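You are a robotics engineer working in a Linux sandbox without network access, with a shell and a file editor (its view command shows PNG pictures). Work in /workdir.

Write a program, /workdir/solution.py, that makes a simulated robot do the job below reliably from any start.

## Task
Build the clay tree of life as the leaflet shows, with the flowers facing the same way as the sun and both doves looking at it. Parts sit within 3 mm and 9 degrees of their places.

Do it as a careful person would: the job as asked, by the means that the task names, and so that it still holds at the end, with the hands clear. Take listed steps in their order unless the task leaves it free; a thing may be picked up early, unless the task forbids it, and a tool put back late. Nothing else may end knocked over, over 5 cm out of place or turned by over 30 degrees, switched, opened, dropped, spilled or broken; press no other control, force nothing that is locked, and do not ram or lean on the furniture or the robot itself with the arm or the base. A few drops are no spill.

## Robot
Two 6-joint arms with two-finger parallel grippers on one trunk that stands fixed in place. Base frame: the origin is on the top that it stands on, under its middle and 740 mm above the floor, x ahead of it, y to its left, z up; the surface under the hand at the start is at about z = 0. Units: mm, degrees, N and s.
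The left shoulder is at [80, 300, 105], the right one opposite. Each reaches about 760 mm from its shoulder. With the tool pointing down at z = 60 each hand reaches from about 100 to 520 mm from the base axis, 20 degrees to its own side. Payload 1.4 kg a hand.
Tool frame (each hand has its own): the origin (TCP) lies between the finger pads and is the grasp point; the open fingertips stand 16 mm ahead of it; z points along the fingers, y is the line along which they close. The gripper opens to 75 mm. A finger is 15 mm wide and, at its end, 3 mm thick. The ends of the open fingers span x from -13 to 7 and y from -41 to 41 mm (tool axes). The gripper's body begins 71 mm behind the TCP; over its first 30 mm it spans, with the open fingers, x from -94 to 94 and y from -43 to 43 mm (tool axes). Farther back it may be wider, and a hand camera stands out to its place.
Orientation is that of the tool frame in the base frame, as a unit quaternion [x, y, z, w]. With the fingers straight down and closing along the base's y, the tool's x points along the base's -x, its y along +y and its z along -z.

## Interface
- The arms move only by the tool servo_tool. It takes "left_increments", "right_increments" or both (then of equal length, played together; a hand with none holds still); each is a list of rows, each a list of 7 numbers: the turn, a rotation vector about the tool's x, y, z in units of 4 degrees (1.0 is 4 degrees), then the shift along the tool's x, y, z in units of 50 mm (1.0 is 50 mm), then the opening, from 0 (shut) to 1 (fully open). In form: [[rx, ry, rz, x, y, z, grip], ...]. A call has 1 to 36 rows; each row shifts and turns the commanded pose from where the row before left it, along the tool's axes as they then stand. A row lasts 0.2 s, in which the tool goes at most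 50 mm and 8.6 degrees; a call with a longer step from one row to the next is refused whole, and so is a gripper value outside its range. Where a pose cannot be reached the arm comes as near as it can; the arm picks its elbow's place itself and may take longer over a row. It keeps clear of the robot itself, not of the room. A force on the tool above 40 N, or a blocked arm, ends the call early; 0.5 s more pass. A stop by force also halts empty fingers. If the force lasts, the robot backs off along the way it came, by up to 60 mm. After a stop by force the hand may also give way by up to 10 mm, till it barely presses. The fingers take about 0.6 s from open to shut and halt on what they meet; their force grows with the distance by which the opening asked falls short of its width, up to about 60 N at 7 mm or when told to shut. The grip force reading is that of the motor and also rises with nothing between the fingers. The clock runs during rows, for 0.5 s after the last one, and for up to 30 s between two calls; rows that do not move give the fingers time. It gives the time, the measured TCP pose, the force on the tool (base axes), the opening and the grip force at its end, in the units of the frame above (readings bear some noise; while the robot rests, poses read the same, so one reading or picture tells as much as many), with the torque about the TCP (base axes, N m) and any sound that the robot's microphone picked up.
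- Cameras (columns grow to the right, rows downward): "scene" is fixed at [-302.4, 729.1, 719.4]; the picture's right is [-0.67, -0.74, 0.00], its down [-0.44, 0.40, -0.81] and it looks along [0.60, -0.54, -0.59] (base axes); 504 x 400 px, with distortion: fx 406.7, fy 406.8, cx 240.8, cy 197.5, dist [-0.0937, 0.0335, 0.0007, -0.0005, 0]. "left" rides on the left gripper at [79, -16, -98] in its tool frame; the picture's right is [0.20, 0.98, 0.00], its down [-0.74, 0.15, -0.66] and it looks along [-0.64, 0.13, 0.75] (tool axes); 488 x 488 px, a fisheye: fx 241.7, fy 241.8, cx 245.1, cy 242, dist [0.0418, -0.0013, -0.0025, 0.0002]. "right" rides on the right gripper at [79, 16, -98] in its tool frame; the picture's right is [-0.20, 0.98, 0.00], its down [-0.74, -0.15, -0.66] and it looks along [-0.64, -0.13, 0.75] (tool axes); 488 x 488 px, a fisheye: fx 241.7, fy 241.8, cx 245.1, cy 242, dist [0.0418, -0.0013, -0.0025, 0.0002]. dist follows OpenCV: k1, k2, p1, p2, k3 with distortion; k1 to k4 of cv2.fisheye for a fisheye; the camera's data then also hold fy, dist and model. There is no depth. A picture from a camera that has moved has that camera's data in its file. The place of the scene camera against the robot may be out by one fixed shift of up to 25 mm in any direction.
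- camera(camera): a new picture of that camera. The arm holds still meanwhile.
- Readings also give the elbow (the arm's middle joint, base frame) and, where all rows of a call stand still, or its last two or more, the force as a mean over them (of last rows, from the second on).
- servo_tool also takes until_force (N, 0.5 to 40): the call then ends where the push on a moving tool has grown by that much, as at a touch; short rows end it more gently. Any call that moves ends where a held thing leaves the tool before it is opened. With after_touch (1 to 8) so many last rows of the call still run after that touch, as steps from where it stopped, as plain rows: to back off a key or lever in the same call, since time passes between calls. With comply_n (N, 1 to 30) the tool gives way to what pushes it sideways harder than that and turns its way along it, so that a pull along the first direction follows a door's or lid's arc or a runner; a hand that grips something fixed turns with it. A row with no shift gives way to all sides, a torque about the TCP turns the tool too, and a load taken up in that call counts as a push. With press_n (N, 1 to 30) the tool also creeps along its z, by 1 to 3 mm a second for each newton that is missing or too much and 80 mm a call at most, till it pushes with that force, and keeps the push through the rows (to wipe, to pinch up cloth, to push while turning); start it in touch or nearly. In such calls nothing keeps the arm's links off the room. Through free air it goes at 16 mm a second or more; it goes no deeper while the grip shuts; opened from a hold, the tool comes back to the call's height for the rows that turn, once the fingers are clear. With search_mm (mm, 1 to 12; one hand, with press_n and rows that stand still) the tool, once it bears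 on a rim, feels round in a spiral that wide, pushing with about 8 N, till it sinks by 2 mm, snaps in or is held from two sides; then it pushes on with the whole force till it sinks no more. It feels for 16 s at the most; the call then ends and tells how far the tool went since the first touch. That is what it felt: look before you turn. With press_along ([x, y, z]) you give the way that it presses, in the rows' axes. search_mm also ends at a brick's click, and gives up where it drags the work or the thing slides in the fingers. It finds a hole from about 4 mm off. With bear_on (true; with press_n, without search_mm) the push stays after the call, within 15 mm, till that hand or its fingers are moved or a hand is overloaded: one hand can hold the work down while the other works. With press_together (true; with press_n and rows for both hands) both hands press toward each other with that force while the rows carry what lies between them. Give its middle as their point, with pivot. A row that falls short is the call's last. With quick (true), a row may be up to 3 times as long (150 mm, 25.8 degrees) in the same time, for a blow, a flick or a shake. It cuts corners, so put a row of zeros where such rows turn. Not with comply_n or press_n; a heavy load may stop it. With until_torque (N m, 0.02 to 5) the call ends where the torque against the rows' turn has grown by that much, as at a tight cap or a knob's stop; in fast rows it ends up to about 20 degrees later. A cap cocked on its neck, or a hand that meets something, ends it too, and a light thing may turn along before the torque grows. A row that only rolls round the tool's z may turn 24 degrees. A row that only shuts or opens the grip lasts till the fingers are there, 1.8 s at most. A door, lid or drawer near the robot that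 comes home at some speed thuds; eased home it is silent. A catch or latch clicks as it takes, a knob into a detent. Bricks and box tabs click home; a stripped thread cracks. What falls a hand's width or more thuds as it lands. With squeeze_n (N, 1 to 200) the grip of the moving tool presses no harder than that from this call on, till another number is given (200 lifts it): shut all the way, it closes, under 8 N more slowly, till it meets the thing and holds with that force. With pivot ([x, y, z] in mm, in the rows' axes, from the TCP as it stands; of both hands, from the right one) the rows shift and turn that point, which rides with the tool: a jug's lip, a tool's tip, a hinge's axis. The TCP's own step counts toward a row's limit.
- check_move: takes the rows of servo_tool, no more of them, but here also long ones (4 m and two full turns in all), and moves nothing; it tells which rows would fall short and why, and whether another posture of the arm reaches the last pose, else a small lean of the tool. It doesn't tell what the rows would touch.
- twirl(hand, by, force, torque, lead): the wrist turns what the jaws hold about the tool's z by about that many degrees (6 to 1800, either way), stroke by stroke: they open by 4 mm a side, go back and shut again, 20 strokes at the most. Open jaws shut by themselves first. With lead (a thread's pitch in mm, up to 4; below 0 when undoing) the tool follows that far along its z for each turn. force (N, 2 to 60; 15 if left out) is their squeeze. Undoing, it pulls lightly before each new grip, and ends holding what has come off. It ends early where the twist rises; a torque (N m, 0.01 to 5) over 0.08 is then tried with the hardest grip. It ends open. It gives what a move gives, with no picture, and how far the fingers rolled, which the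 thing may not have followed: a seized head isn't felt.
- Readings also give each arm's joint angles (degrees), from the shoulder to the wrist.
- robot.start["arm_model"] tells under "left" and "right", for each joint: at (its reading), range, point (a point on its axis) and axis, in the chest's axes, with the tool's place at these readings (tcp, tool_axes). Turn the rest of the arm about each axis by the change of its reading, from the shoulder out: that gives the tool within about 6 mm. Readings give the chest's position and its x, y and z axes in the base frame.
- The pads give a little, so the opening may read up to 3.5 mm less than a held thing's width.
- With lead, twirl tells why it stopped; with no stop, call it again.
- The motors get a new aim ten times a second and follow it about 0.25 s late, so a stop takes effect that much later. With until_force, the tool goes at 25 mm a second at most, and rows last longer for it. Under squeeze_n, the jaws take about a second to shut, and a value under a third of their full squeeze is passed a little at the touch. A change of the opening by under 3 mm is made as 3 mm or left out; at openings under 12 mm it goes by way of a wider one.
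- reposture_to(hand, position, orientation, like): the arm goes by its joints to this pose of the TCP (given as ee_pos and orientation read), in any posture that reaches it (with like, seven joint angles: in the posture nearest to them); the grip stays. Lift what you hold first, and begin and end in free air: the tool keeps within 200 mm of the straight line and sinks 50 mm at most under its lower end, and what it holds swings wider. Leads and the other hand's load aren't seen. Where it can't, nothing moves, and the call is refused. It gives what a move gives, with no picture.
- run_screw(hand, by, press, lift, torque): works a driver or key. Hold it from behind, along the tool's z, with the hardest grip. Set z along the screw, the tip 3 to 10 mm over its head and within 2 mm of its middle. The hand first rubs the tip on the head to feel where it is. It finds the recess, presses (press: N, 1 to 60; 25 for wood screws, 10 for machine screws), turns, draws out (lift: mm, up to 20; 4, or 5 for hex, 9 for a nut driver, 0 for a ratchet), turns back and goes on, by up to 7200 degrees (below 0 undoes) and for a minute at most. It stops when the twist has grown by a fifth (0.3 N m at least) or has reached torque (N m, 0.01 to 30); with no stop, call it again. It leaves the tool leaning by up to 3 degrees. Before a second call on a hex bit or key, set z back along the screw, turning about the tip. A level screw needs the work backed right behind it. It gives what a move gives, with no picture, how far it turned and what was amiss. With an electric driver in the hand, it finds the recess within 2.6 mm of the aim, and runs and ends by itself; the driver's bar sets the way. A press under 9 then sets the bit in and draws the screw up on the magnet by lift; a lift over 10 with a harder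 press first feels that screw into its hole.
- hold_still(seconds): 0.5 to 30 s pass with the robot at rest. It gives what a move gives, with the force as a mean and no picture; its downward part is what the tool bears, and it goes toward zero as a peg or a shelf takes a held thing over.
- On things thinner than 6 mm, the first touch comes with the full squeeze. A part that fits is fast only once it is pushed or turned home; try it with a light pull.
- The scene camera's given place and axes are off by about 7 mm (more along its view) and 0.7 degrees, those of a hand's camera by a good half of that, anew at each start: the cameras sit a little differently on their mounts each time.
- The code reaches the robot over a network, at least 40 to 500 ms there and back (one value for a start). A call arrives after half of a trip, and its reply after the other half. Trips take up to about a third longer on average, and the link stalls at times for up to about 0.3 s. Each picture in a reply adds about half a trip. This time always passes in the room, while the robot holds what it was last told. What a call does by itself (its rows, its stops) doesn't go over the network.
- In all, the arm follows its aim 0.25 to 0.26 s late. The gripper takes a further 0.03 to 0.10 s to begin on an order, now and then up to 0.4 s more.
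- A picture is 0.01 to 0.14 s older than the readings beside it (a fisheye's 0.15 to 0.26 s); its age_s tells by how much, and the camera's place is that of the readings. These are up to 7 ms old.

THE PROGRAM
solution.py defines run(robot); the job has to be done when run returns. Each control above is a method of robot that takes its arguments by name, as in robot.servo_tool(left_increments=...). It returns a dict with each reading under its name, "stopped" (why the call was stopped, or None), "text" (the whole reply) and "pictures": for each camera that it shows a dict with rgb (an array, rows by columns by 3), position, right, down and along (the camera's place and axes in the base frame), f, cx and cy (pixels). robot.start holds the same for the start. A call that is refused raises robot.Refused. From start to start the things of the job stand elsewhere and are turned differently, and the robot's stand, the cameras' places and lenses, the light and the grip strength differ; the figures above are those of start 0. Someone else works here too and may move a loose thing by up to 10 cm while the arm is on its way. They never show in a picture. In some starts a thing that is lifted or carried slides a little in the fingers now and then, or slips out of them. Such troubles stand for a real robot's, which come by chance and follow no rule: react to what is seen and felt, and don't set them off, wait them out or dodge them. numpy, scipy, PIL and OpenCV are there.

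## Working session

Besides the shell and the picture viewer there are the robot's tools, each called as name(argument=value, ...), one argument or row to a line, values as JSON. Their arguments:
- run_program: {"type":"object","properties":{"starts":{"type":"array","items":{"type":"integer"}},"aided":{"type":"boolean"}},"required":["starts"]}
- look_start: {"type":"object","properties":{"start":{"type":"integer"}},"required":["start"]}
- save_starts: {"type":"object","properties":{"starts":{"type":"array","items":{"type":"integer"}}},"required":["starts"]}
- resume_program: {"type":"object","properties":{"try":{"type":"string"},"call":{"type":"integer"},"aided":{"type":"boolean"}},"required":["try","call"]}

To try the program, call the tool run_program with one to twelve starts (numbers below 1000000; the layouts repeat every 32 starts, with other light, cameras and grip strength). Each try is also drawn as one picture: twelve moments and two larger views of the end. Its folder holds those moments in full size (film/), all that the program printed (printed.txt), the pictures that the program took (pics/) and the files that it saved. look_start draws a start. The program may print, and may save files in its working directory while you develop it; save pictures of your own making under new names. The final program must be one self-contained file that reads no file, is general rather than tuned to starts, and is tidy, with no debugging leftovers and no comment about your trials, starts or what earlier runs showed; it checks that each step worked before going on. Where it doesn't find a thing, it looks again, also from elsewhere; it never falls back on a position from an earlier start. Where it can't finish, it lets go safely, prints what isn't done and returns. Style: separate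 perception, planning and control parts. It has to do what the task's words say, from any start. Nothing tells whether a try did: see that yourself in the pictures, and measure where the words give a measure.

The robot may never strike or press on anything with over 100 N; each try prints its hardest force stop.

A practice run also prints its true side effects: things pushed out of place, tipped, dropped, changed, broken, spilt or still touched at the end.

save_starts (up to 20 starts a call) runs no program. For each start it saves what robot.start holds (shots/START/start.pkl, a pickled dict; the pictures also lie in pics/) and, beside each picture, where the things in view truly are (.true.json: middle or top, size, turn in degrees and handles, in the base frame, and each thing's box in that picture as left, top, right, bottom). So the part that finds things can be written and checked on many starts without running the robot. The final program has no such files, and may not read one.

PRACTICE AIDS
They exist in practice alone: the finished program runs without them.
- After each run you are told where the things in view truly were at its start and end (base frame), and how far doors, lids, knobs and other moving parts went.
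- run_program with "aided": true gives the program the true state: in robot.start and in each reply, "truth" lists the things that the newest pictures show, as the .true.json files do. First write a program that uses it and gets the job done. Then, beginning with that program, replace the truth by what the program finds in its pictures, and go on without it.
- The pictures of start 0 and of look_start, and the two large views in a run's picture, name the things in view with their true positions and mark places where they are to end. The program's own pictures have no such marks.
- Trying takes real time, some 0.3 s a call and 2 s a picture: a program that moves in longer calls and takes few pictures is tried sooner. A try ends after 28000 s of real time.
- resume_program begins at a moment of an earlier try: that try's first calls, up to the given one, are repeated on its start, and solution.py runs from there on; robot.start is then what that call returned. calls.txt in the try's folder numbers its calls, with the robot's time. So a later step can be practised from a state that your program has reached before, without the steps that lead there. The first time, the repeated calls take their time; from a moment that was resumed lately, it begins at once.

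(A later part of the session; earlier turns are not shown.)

View /workdir/tmp/o.png

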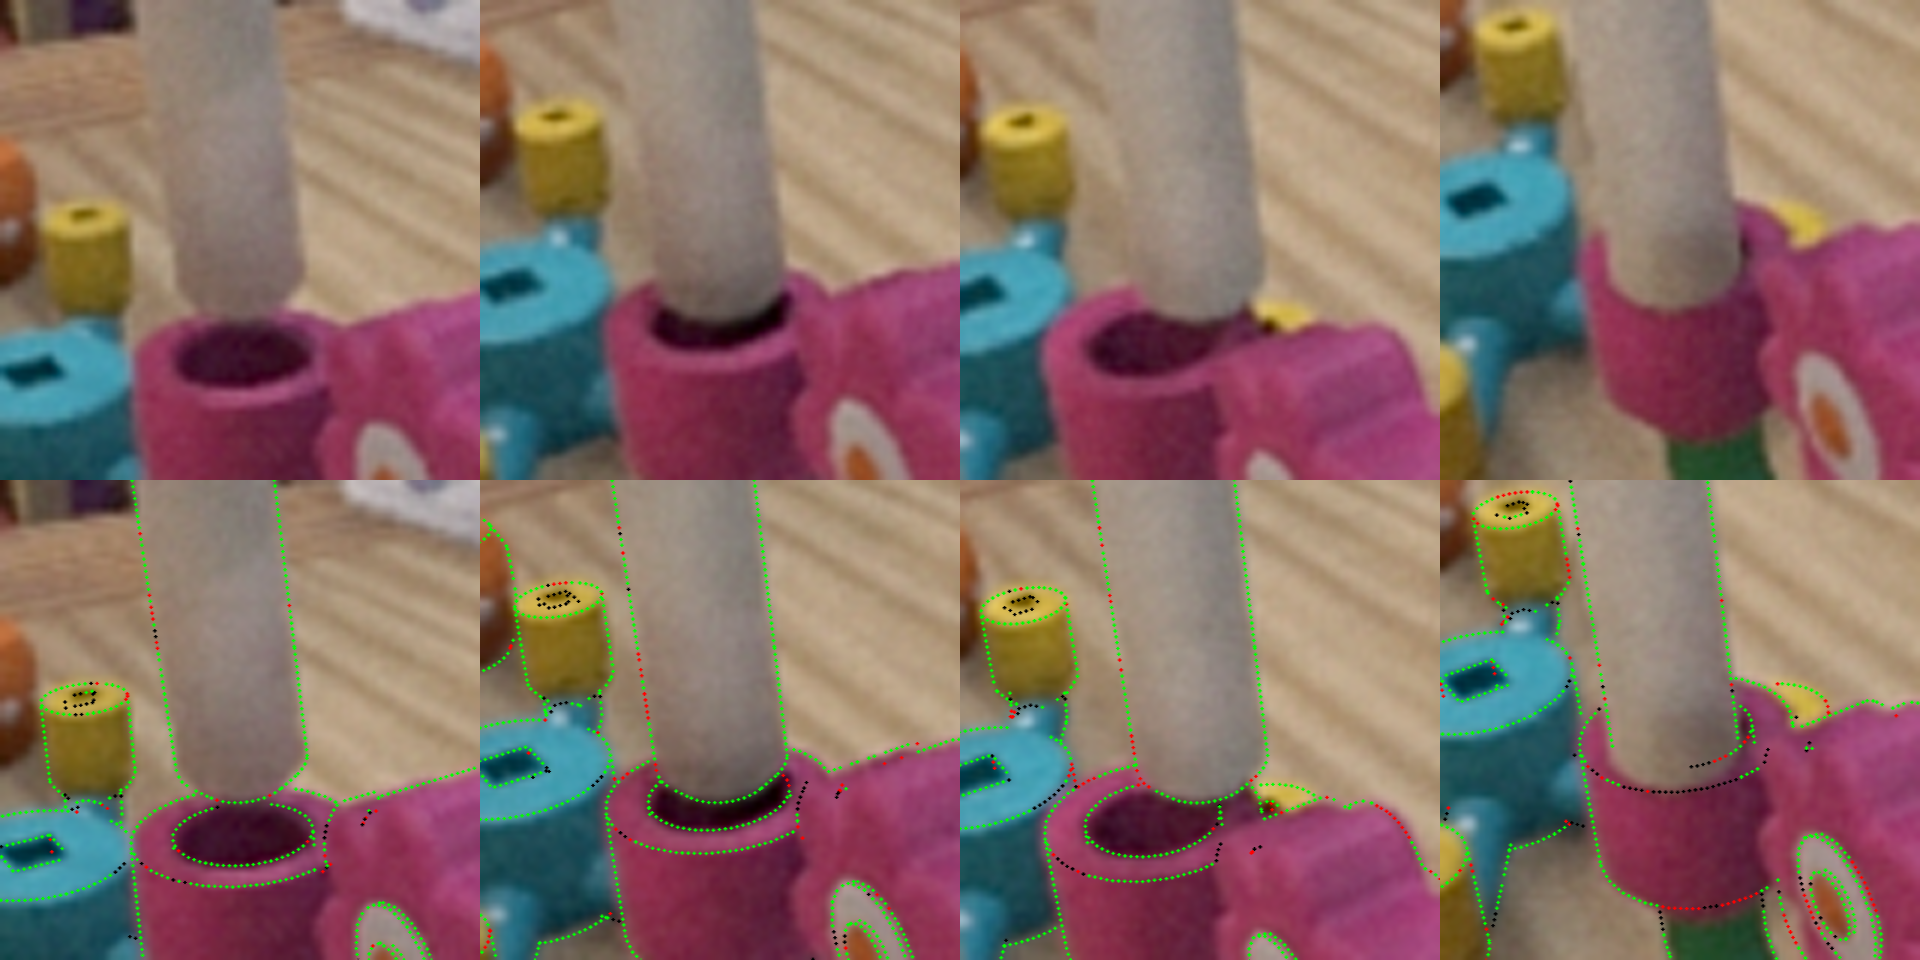

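```bash
cd /workdir; cp -r src tmp/src_038; wc -l src/*; cat src/f_control.py
```

```text
   208 src/a_base.py
   200 src/b_shapes.py
   348 src/c_see.py
   572 src/d_belief.py
   344 src/e_plan.py
   587 src/f_control.py
  2259 total


# ======================================================================
# Control
# ======================================================================

class Trouble(Exception):
    """A step didn't go as meant."""


class Blocked(Trouble):
    """The arm could not get to a pose."""


class Lost(Trouble):
    """A part is not where it was taken to be."""


class Slipped(Exception):
    """The held part has left the fingers."""


def tool_reading(reply, side):
    return pose(reply[side + '_ee_pos'], Rotation.from_quat(reply[side + '_orientation']).as_matrix())


class Arm:
    """Moves one arm. `command` is the pose that it is told; soft joints let it fall behind on contact."""
    SQUEEZE = 45

    def __init__(self, robot, side, belief, planner):
        self.robot, self.side, self.belief, self.planner = robot, side, belief, planner
        self.opening, self.gripped = 75.0, 0.0
        self._note(robot.start)
        self.command = self.reading

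    def _note(self, reply):
        self.reading, self.width = tool_reading(reply, self.side), reply[self.side + '_grip_width']
        self.belief.read(self.side, self.reading)

    def play(self, poses, stride=20.0, rests=1, **options):
        """Commands a series of poses. Returns False if one of them was out of reach."""
        rows, grip = [], self.opening / 75
        for goal in poses:
            mm, degrees = gap_between(self.command, goal)
            for left in range(int(max(mm / stride, degrees / min(6, stride))) + 1, 0, -1):
                step = twist_between(self.command, goal) / left
                rows.append([*(np.degrees(step[3:]) / 4).tolist(), *(step[:3] / 50).tolist(), grip])
                self.command = nudge(self.command, step)
        rows += [[0.0] * 6 + [grip]] * rests
        for first in range(0, len(rows), 36):
            reply = self.robot.servo_tool(**{self.side + '_increments': rows[first:first + 36]}, **options)
            self._note(self.robot.hold_still(seconds=1) if reply['stopped'] else reply)
            if self.width < min(self.gripped - 5, 0.6 * self.gripped):
                self.command, self.gripped = self.reading, 0.0
                raise Slipped('a part has slipped out of the fingers')
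            if reply['stopped'] or 'out of reach' in reply['text']:
                self.command = self.reading
                if reply['stopped']:
                    raise Blocked('the arm was stopped')
                return False
        return True

    def steer(self, tool, stride=2.0, **options):
        """Commands a true pose, whether or not the tool can follow."""
        return self.play([self.belief.reading_for(self.side, tool)], stride, **options)

    def press(self, tool, point, newtons):
        """Commands a true pose together with a push straight down at a point of the tool."""
        reading = self.belief.reading_for(self.side, tool)
        return self.play([self.belief.arms[self.side].loaded(reading, point, np.array([0, 0, -newtons]))], 1.5)

    def reach(self, tool, within=2.0, stride=10.0, **options):
        """Goes straight to a true pose through free air."""
        for _ in range(4):
            self.command = self.reading
            if not self.steer(tool, stride, rests=2, **options):
                raise Blocked('a pose is out of reach')
            mm, degrees = gap_between(self.belief.pose(self.side), tool)
            if mm < within and degrees < within:
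                return
        if mm > 6:
            raise Blocked('the arm fell short')

    def travel(self, tool):
        """Goes to a true pose round whatever is in the way."""
        for slack in (0.03, 0.08, 0.16):
            route = self.planner.route(self.side, tool, max(self.width, self.opening), slack)
            if route is None:
                raise Blocked('there is no clear way')
            self.command = self.reading
            if self.play(route, 30, rests=2) and np.all(np.less(gap_between(self.reading, route[-1]), (25, 10))):
                return
        raise Blocked('the arm fell short')

    def rise(self, height, stride=6.0):
        self.command = self.reading
        self.play([shift(z=height) @ self.reading], stride, rests=2)

    def open(self, width):
        self.opening, self.gripped = float(width), 0.0
        self.play([], rests=3)

    def shut(self):
        self.opening = 0.0
        self.play([], rests=7, squeeze_n=self.SQUEEZE)
        self.gripped = self.width

    def park(self):
        rest = self.planner.rest(self.side)
        if gap_between(self.belief.pose(self.side), rest)[0] > 30:
            self.travel(rest)


class Scout:
    """Takes pictures and moves the cameras to where they are needed."""

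    def __init__(self, robot, arms, planner):
        self.robot, self.arms, self.planner, self.belief = robot, arms, planner, planner.belief
        self.eyes = Eyes(self.belief)
        for side, arm in arms.items():
            self.eyes.absorb(side, robot.start['pictures'][side], arm.width)

    def snap(self, arm, focus=()):
        data = self.robot.camera(camera=arm.side)['pictures'][arm.side]
        return self.eyes.absorb(arm.side, data, arm.width, focus)

    def look(self, arm, *focus):
        """Takes a picture and follows up parts that have been moved. Tells whether those in focus show."""
        for name in self.snap(arm, focus):
            if self.belief.parent[name] is None:
                self.eyes.find(name, self.belief.kind[name], self.belief.pose(name)[:2, 3], 130)
        return all(name in self.eyes.fits for name in focus)

    def tour(self, arm, poses):
        """Stops at those of the poses that the arm can get to."""
        for tool in poses:
            if self.planner.is_clear(arm.side, tool):
                with suppress(Blocked):
                    arm.travel(tool)
                    yield

    def survey(self):
        """Sweeps the table until every part has been seen from two places."""
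        for first, last in ((0, 4), (4, 6), (6, 8), (8, 10)):
            for side, arm in self.arms.items():
                if side in self.eyes.unsure_sides():
                    for other in self.arms.values():
                        if other is not arm:
                            other.park()
                    for _ in self.tour(arm, self.planner.lookouts(side)[first:last]):
                        self.snap(arm)
                        self.eyes.discover()
        self.eyes.keep_best()
        self.eyes.square_apples()
        if not self.belief.only('foot'):
            raise Trouble('the foot was not found')

    def search(self, arm, point):
        """Looks round a point where a part has fallen, and then over the whole table if need be."""
        self.eyes.upset = True
        self.eyes.doubt('left' if point[1] > 0 else 'right')
        for _ in self.tour(arm, self.planner.viewpoints(arm.side, np.array([*point, 20]), 6)):
            self.snap(arm)
            self.eyes.discover()
            if not self.eyes.unsure_sides():
                break
        self.survey()

    def seek(self, arm, name):
        """Looks for a standing part from other places. Tells whether it was found."""
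        kind, last = self.belief.kind[name], self.belief.pose(name)
        return any(self.look(arm, name) or self.eyes.find(name, kind, last[:2, 3], 200)
                   for _ in self.tour(arm, self.planner.viewpoints(arm.side, transform(last, kind.middle), 5)))

    def inspect(self, arm):
        """Looks the tree over. Gives the parts that are missing from it."""
        foot = self.belief.only('foot')
        parts = self.belief.borne_by(foot)
        self.eyes.votes.update(dict.fromkeys(parts, 0))
        for _ in self.tour(arm, self.planner.viewpoints(arm.side, transform(self.belief.pose(foot), (0, 0, 120)), 3)):
            self.snap(arm)
        return [name for name in parts if self.eyes.votes[name] < -1]


class Carrier:
    """Takes one part with one arm and sets it into a place.

    A path is a function that gives the part's pose for a height of its tip above the first touch.
    """
    ROCKING, CREEPING = spread(0.2, (0.8, 0.8, 1)), spread((0.5, 0.5, 0.1), (0.1, 0.1, 0.5))

    def __init__(self, arm, scout, plan):
        self.arm, self.scout, self.plan, self.belief, self.planner = arm, scout, plan, arm.belief, arm.planner
        self.name, self.kind, self.origin = plan.name, self.belief.kind[plan.name], self.belief.pose(plan.name)

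    def holding(self):
        return self.belief.held_by(self.arm.side) == self.name

    def pick(self):
        arm, name, grip = self.arm, self.name, self.plan.grip
        planned = self.belief.pose(name)
        arm.opening = opening_for(grip)
        arm.travel(shift(z=40) @ planned @ self.plan.hold)
        for height in (20, 0, 0):
            seen = self.scout.look(arm, name) or (not height and name in self.scout.eyes.hidden)
            if not seen or max(gap_between(planned, self.belief.pose(name))) > 10:
                arm.rise(max(0, (planned @ self.plan.hold)[2, 3] + 40 - self.belief.pose(arm.side)[2, 3]))
                raise Lost(f'the {self.kind.name} was not where it had been')
            goal = shift(z=height) @ self.belief.pose(name) @ self.plan.hold
            if gap_between(self.belief.pose(arm.side), goal)[0] > 1.5:
                arm.reach(goal, 1.5 if height else 1.0, 5)
        arm.shut()
        if abs(arm.width + 1.5 - grip.width) > 4.5:
            arm.open(opening_for(grip))
            arm.rise(40)
            raise Trouble(f'the grip on the {self.kind.name} missed')
        self.scout.snap(arm)
        self.scout.eyes.memorise(name)
        self.belief.take(arm.side, name, grip)
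        arm.rise(32, 4)
        self.watch()

    def watch(self):
        """Looks at the held part and at what is near it. Tells whether the part shows."""
        return self.scout.look(self.arm, self.name)

    def tool_for(self, part):
        return part @ inverse(self.belief.local[self.name])

    def height(self, path):
        """How far the part's tip is above where path(0) would have it."""
        tip = (0, 0, self.kind.tip)
        return (transform(self.belief.pose(self.name), tip) - transform(path(0), tip))[2]

    def approach(self, place, path, height):
        """Carries the part to its place, which may have been moved meanwhile.

        A heavy part that doesn't show there may have slid and caught on something, so it is lifted free.
        """
        holder, foot = self.belief.only(place.holder), self.belief.only('foot')
        for _ in range(4):
            planned = path(height)
            self.arm.travel(self.tool_for(planned))
            if not (self.watch() or self.kind.stem):
                self.arm.rise(30)
                self.watch()
            if holder and not {holder, foot} & set(self.scout.eyes.fits):
                self.scout.seek(self.arm, foot)
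            elif max(gap_between(planned, path(height))) < 10:
                return
        raise Trouble(f'the place for the {self.kind.name} was not found')

    def line_up(self, path, height, within):
        """Brings the part onto a path, which each picture refines."""
        for _ in range(3):
            self.arm.reach(self.tool_for(path(height)), within, 6)
            self.watch()
            if gap_between(self.tool_for(path(height)), self.belief.pose(self.arm.side))[0] < within + 0.4:
                return

    def lower(self, path, heights, give):
        """Lowers the part along a path. Tells whether it came to bear on something.

        The first height lies in free air, where the step takes up the joints' friction.
        """
        arm = self.arm
        arm.command = arm.reading
        arm.steer(self.tool_for(path(heights[0])))
        arm.command = arm.reading
        for height in heights[1:]:
            arm.steer(self.tool_for(path(height)), 2.5)
            if self.height(path) > height + give:
                return True
        return False

    def bear(self, path, newtons):
        """Pushes the part down along a path from where it is. Gives the way that it went."""
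        height = self.height(path)
        tip = transform(self.belief.local[self.name], (0, 0, self.kind.tip))
        self.arm.press(self.tool_for(path(height)), tip, newtons)
        return height - self.height(path)

    def withdraw(self, path, height):
        self.arm.steer(self.tool_for(path(height)), 4)

    def watch_touching(self, place):
        """Looks while the part bears on its holder, which rocks a little under it."""
        self.rock(place)
        self.watch()

    def rock(self, place):
        if place.holder:
            holder = self.belief.only(place.holder)
            self.belief.loosen(holder, self.ROCKING if self.belief.parent[holder] else self.CREEPING)

    def sight_line(self, place):
        """The part's origin and the camera's ray to it, in the frame of its seat."""
        to_seat = inverse(self.planner.seat(place))
        origin, eye = ((to_seat @ self.belief.pose(name))[:3, 3] for name in (self.name, self.arm.side + ' camera'))
        return origin, unit(origin - eye)

    def push_home(self, place, path):
        """Pushes until the part sinks no more, eases off and looks. Gives the way that is left to its seat.

        The way is taken where the line of sight meets the seat's axis; it is endless if the part met nothing.
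        """
        newtons, bottom = 4, -place.depth
        while newtons < 9:
            if self.height(path) < bottom - 8:
                return np.inf
            if self.bear(path, newtons) < 0.6:
                newtons += 2 if self.height(path) > bottom else 4
        self.bear(path, 0.5)
        self.watch_touching(place)
        origin, ray = self.sight_line(place)
        self.rock(place)
        x, y, left = origin - ray * (origin[:2] @ ray[:2]) / (ray[:2] @ ray[:2] + 0.1)
        return left if np.hypot(x, y) < 4 and left > -5 else np.inf

    def feel_rim(self, place, spin, sign):
        """Rests the tip beside its hole, which tells how far it is from the camera."""
        ray = self.sight_line(place)[1]
        beside = 4.5 * sign * unit([-ray[1], ray[0]])
        path = partial(self.planner.poised, place, spin, offset=beside)
        self.line_up(path, 8, 1.2)
        if self.lower(path, np.arange(5, -10, -1.5), 2.4):
            self.bear(path, 2)
            along = np.r_[2.5 * unit(transform(inverse(self.belief.pose(self.name)),
                                               self.belief.pose(self.arm.side + ' camera')[:3, 3])), 0, 0, 0]
            self.belief.loosen(self.name, np.outer(along, along) + spread((0, 0, 2), 0))
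            self.watch_touching(place)
            rim = place.local[2, 3] + self.kind.tip + place.depth
            self.belief.touch(self.name, self.belief.only(place.holder), rim)
            self.rock(place)
        self.withdraw(path, 7)

    def dip(self, place, spin, corner, farther):
        """Lowers the leaning peg, so that one corner dips into the hole and is drawn to the hole's corner.

        The aim is so much farther from the camera. Gives the upright path that it ends on.
        """
        away = farther * unit(self.sight_line(place)[1][:2])

        def path(aside=-OFFSET, tilt=TILT):
            return partial(self.planner.poised, place, spin, offset=away + aside * corner, tilt=tilt * corner)

        self.line_up(path(), 5.5, 1.2)
        if self.lower(path(), (2.5, 0, -1.2, -2.4, -3.6, -4.8), 1.2):
            self.bear(path(), 3)
            caught, sank, aside = max(self.height(path()) - 2.5, -4.5), 0, -OFFSET
            while self.height(path()) > caught and aside < 10:
                aside += 2.5 * (sank < 0.6)
                sank = self.bear(path(aside), 3)
            self.bear(path(aside / 2, TILT / 2), 3)
        self.bear(path(0, 0), 2)
        return path(0, 0)

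    def plug(self, place, spin):
        """Sets a peg into its hole, so deep that it can be let go. Gives the way that is left."""
        upright = partial(self.planner.poised, place, spin)
        corners = self.planner.corners(self.arm.side, place, spin, self.arm.width)
        self.approach(place, partial(upright, offset=-OFFSET * corners[0], tilt=TILT * corners[0]), 25)
        for attempt, farther in enumerate((0, 0, 2.5, -2.5, 0, 4.5, -4.5, 0)):
            with suppress(Blocked):
                if not farther and (attempt or self.belief.tip_doubt(self.name) > 1.6):
                    self.feel_rim(place, spin, (-1) ** attempt)
                left = self.push_home(place, self.dip(place, spin, corners[attempt % len(corners)], farther))
                if left < min(4 + attempt, 7):
                    return left
            self.withdraw(upright, 7)
        raise Trouble(f'the {self.kind.name} would not go in')

    def thread(self, place, spin):
        """Slides the part down the post. Gives the way that is left."""
        centred = partial(self.planner.poised, place, spin)
        self.approach(place, centred, SLIDE + 17)
        for attempt in range(16):
            spiral = min(0.9 * np.sqrt(attempt // 2), 2.4) * np.array([np.cos(2.4 * attempt), np.sin(2.4 * attempt)])
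            aimed = partial(centred, offset=spiral)
            self.line_up(aimed, 5, 0.8)
            if not self.lower(aimed, (2, -1, -3, -5, -8), 2.0) or self.bear(aimed, 3) + self.bear(aimed, 3) > 3:
                break
            self.withdraw(aimed, 6)
        else:
            raise Trouble(f'the {self.kind.name} would not go onto the post')
        for _ in range(5):
            while self.height(centred) > 5 - place.depth:
                self.watch()
                height = self.height(centred)
                if self.lower(centred, np.linspace(height - 1.5, max(height - 48, 2 - place.depth), 6), 3.0):
                    break
            left = self.push_home(place, centred)
            if left < 4:
                return left
            self.withdraw(centred, self.height(centred) + 4)
        self.withdraw(centred, 12)
        raise Trouble(f'the {self.kind.name} sticks on the post')

    def release(self, place, spin, left):
        """Lets the part go and lifts the hand off it. Tells whether it sits right."""
        arm, local = self.arm, place.local @ turn(z=0 if self.kind.period else spin)
        arm.open(opening_for(self.plan.grip))
        self.belief.put(self.name, None, self.belief.only(place.holder), local,
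                        spread((0.4, 0.4, max(0.6, left)), (1, 1, 2)))
        arm.rise(30, 5)
        if not (self.scout.look(arm, self.name) or self.find_again()):
            self.belief.forget(self.name)
            raise Lost(f'the {self.kind.name} did not stay in its place')
        mm, degrees = gap_between(local, self.belief.local[self.name])
        return mm < 2.5 and degrees < 7

    def find_again(self):
        """Looks at the part that has been let go from farther off, allowing for more play."""
        self.belief.loosen(self.name, self.belief.jolt(self.name))
        middle = transform(self.belief.pose(self.name), self.kind.middle)
        return any(self.scout.look(self.arm, self.name)
                   for _ in self.scout.tour(self.arm, self.planner.viewpoints(self.arm.side, middle, 3)))

    def set_in(self, place):
        """Sets the held part into its place; one that doesn't sit right is taken out and set in anew."""
        for spin in (self.plan.spin, 0, 0):
            if not self.holding():
                self.pick()
            try:
                left = (self.plug if self.kind.stem else self.thread)(place, spin)
            except Slipped:
                x, y, left = self.sight_line(place)[0]
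                if np.hypot(x, y) > 6 or left > place.depth + 6:
                    raise
                left = 3
            if self.release(place, spin, left):
                return True
        return False

    def set_down(self, place, spin):
        """Lowers the part until it stands."""
        path = partial(self.planner.poised, place, spin)
        self.approach(place, path, SLIDE + 12)
        self.line_up(path, 12, 2.0)
        self.lower(path, np.arange(8, -place.depth - 6, -2), 2.0)

    def lay_down(self):
        """Lowers the part where it is, until it rests on something."""
        with suppress(Blocked):
            self.lower(self.plumb(), np.arange(-1, -self.belief.pose(self.name)[2, 3] - 20, -2), 2.0)

    def plumb(self):
        """The path straight up and down from where the part is."""
        start = self.belief.pose(self.name)
        return lambda height: shift(z=height) @ start

    def put_back(self, place=None):
        """Sets the held part on its board, where it came from unless told otherwise; or else lays it down."""
        place = place or home(self.kind, self.origin)
        with suppress(Blocked):
            self.withdraw(self.plumb(), 20)
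        for way in [self.plug] * bool(self.kind.stem) + [self.set_down]:
            with suppress(Trouble):
                way(place, 0)
                at = place.local
                break
        else:
            self.lay_down()
            at = self.belief.pose(self.name)
        self.arm.open(opening_for(self.plan.grip))
        self.belief.put(self.name, None, None, at, spread((1.5, 1.5, 0.4), (0.4, 0.4, 2)))
        self.arm.rise(40, 5)


class Builder:
    """Carries out the leaflet's steps."""

    def __init__(self, robot):
        self.robot, start, sides = robot, robot.start, ('left', 'right')
        self.belief = Belief({side: Kinematics(start, side) for side in sides},
                             {side: inverse(tool_reading(start, side)) @ camera_pose(start['pictures'][side])
                              for side in sides})
        self.planner = Planner(self.belief)
        self.arms = {side: Arm(robot, side, self.belief, self.planner) for side in sides}
        self.scout = Scout(robot, self.arms, self.planner)
        self.busy, self.carrier = self.arms['right'], None

    def assign(self, plan):
        """Has the other arm make way for the one that is to carry out a plan."""
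        self.busy = self.arms[plan.side]
        for arm in self.arms.values():
            if arm is not self.busy:
                arm.park()
        self.carrier = Carrier(self.busy, self.scout, plan)
        return self.carrier

    def fill(self, place):
        """Fetches a part and sets it into its place, by another grip if one fails."""
        kind = KINDS[place.kind]
        for _ in range(8):
            plan = self.planner.choose(place, self.belief.laid_out(kind))
            try:
                if plan is None:
                    self.restock(kind)
                elif self.attempt(self.assign(plan), place):
                    return
            except Slipped:
                self.follow_fall()
        raise Trouble(f'all tries with the {place.kind} failed')

    def follow_fall(self):
        """Looks for the part that has left the fingers."""
        name = self.belief.held_by(self.busy.side)
        below = self.belief.pose(name)[:2, 3]
        self.belief.forget(name)
        self.busy.rise(40)
        self.scout.search(self.busy, below)

    def restock(self, kind):
        """Looks for a missing part, or stands one that can't be brought to its place back on its board."""
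        names = self.belief.laid_out(kind)
        if not names:
            self.scout.survey()
            if not self.belief.laid_out(kind):
                raise Trouble(f'no {kind.name} was found')
            return
        option = None if kind.stem else next(filter(None, map(self.planner.restore, names)), None)
        if option is None:
            raise Trouble(f'no {kind.name} can be brought to its place')
        plan, place = option
        carrier = self.assign(plan)
        with suppress(Trouble):
            carrier.pick()
        if carrier.holding():
            carrier.put_back(place)
        if max(gap_between(self.belief.pose(plan.name), place.local)) > 10:
            self.planner.shun(plan.side, carrier.origin @ plan.hold)
        spot = self.belief.pose(plan.name)[:2, 3]
        self.belief.forget(plan.name)
        self.scout.search(self.busy, spot)

    def attempt(self, carrier, place):
        """One go at filling a place. If it fails, the hand is freed and made ready for another."""
        plan, origin = carrier.plan, carrier.origin
        try:
            carrier.pick()
            sits_right = carrier.set_in(place)
        except Trouble as trouble:
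            if carrier.holding():
                self.planner.shun(plan.side, self.planner.seat(place) @ turn(z=plan.spin) @ plan.hold)
                carrier.put_back()
                return False
            self.planner.shun(plan.side, origin @ plan.hold)
            if plan.name not in self.belief.borne_by(self.belief.only('foot')):
                if isinstance(trouble, Lost):
                    self.scout.eyes.doubt('left' if origin[1, 3] > 0 else 'right')
                    self.scout.survey()
                return False
            sits_right = False
        if not sits_right:
            print(f'The {place.kind} may not sit quite right.')
        return True

    def build(self):
        todo = leaflet()
        try:
            self.scout.survey()
            self.planner.note_table()
            while todo:
                self.fill(todo[0])
                del todo[0]
            missing = self.scout.inspect(self.busy)
            if missing:
                print('Not seen on the tree:', ', '.join(missing))
        except (Trouble, Slipped, self.robot.Refused) as trouble:
            print(f'Stopped, since {trouble}. Not done:', ', '.join(place.kind for place in todo))
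        finally:
            self.stand_down()

    def stand_down(self):
        """Sets down what is still held and takes the hands clear."""
        with suppress(Trouble, Slipped, self.robot.Refused):
            if self.carrier and self.carrier.holding():
                self.carrier.put_back()
        for arm in self.arms.values():
            with suppress(Trouble, Slipped, self.robot.Refused):
                arm.park()


def run(robot):
    Builder(robot).build()
```

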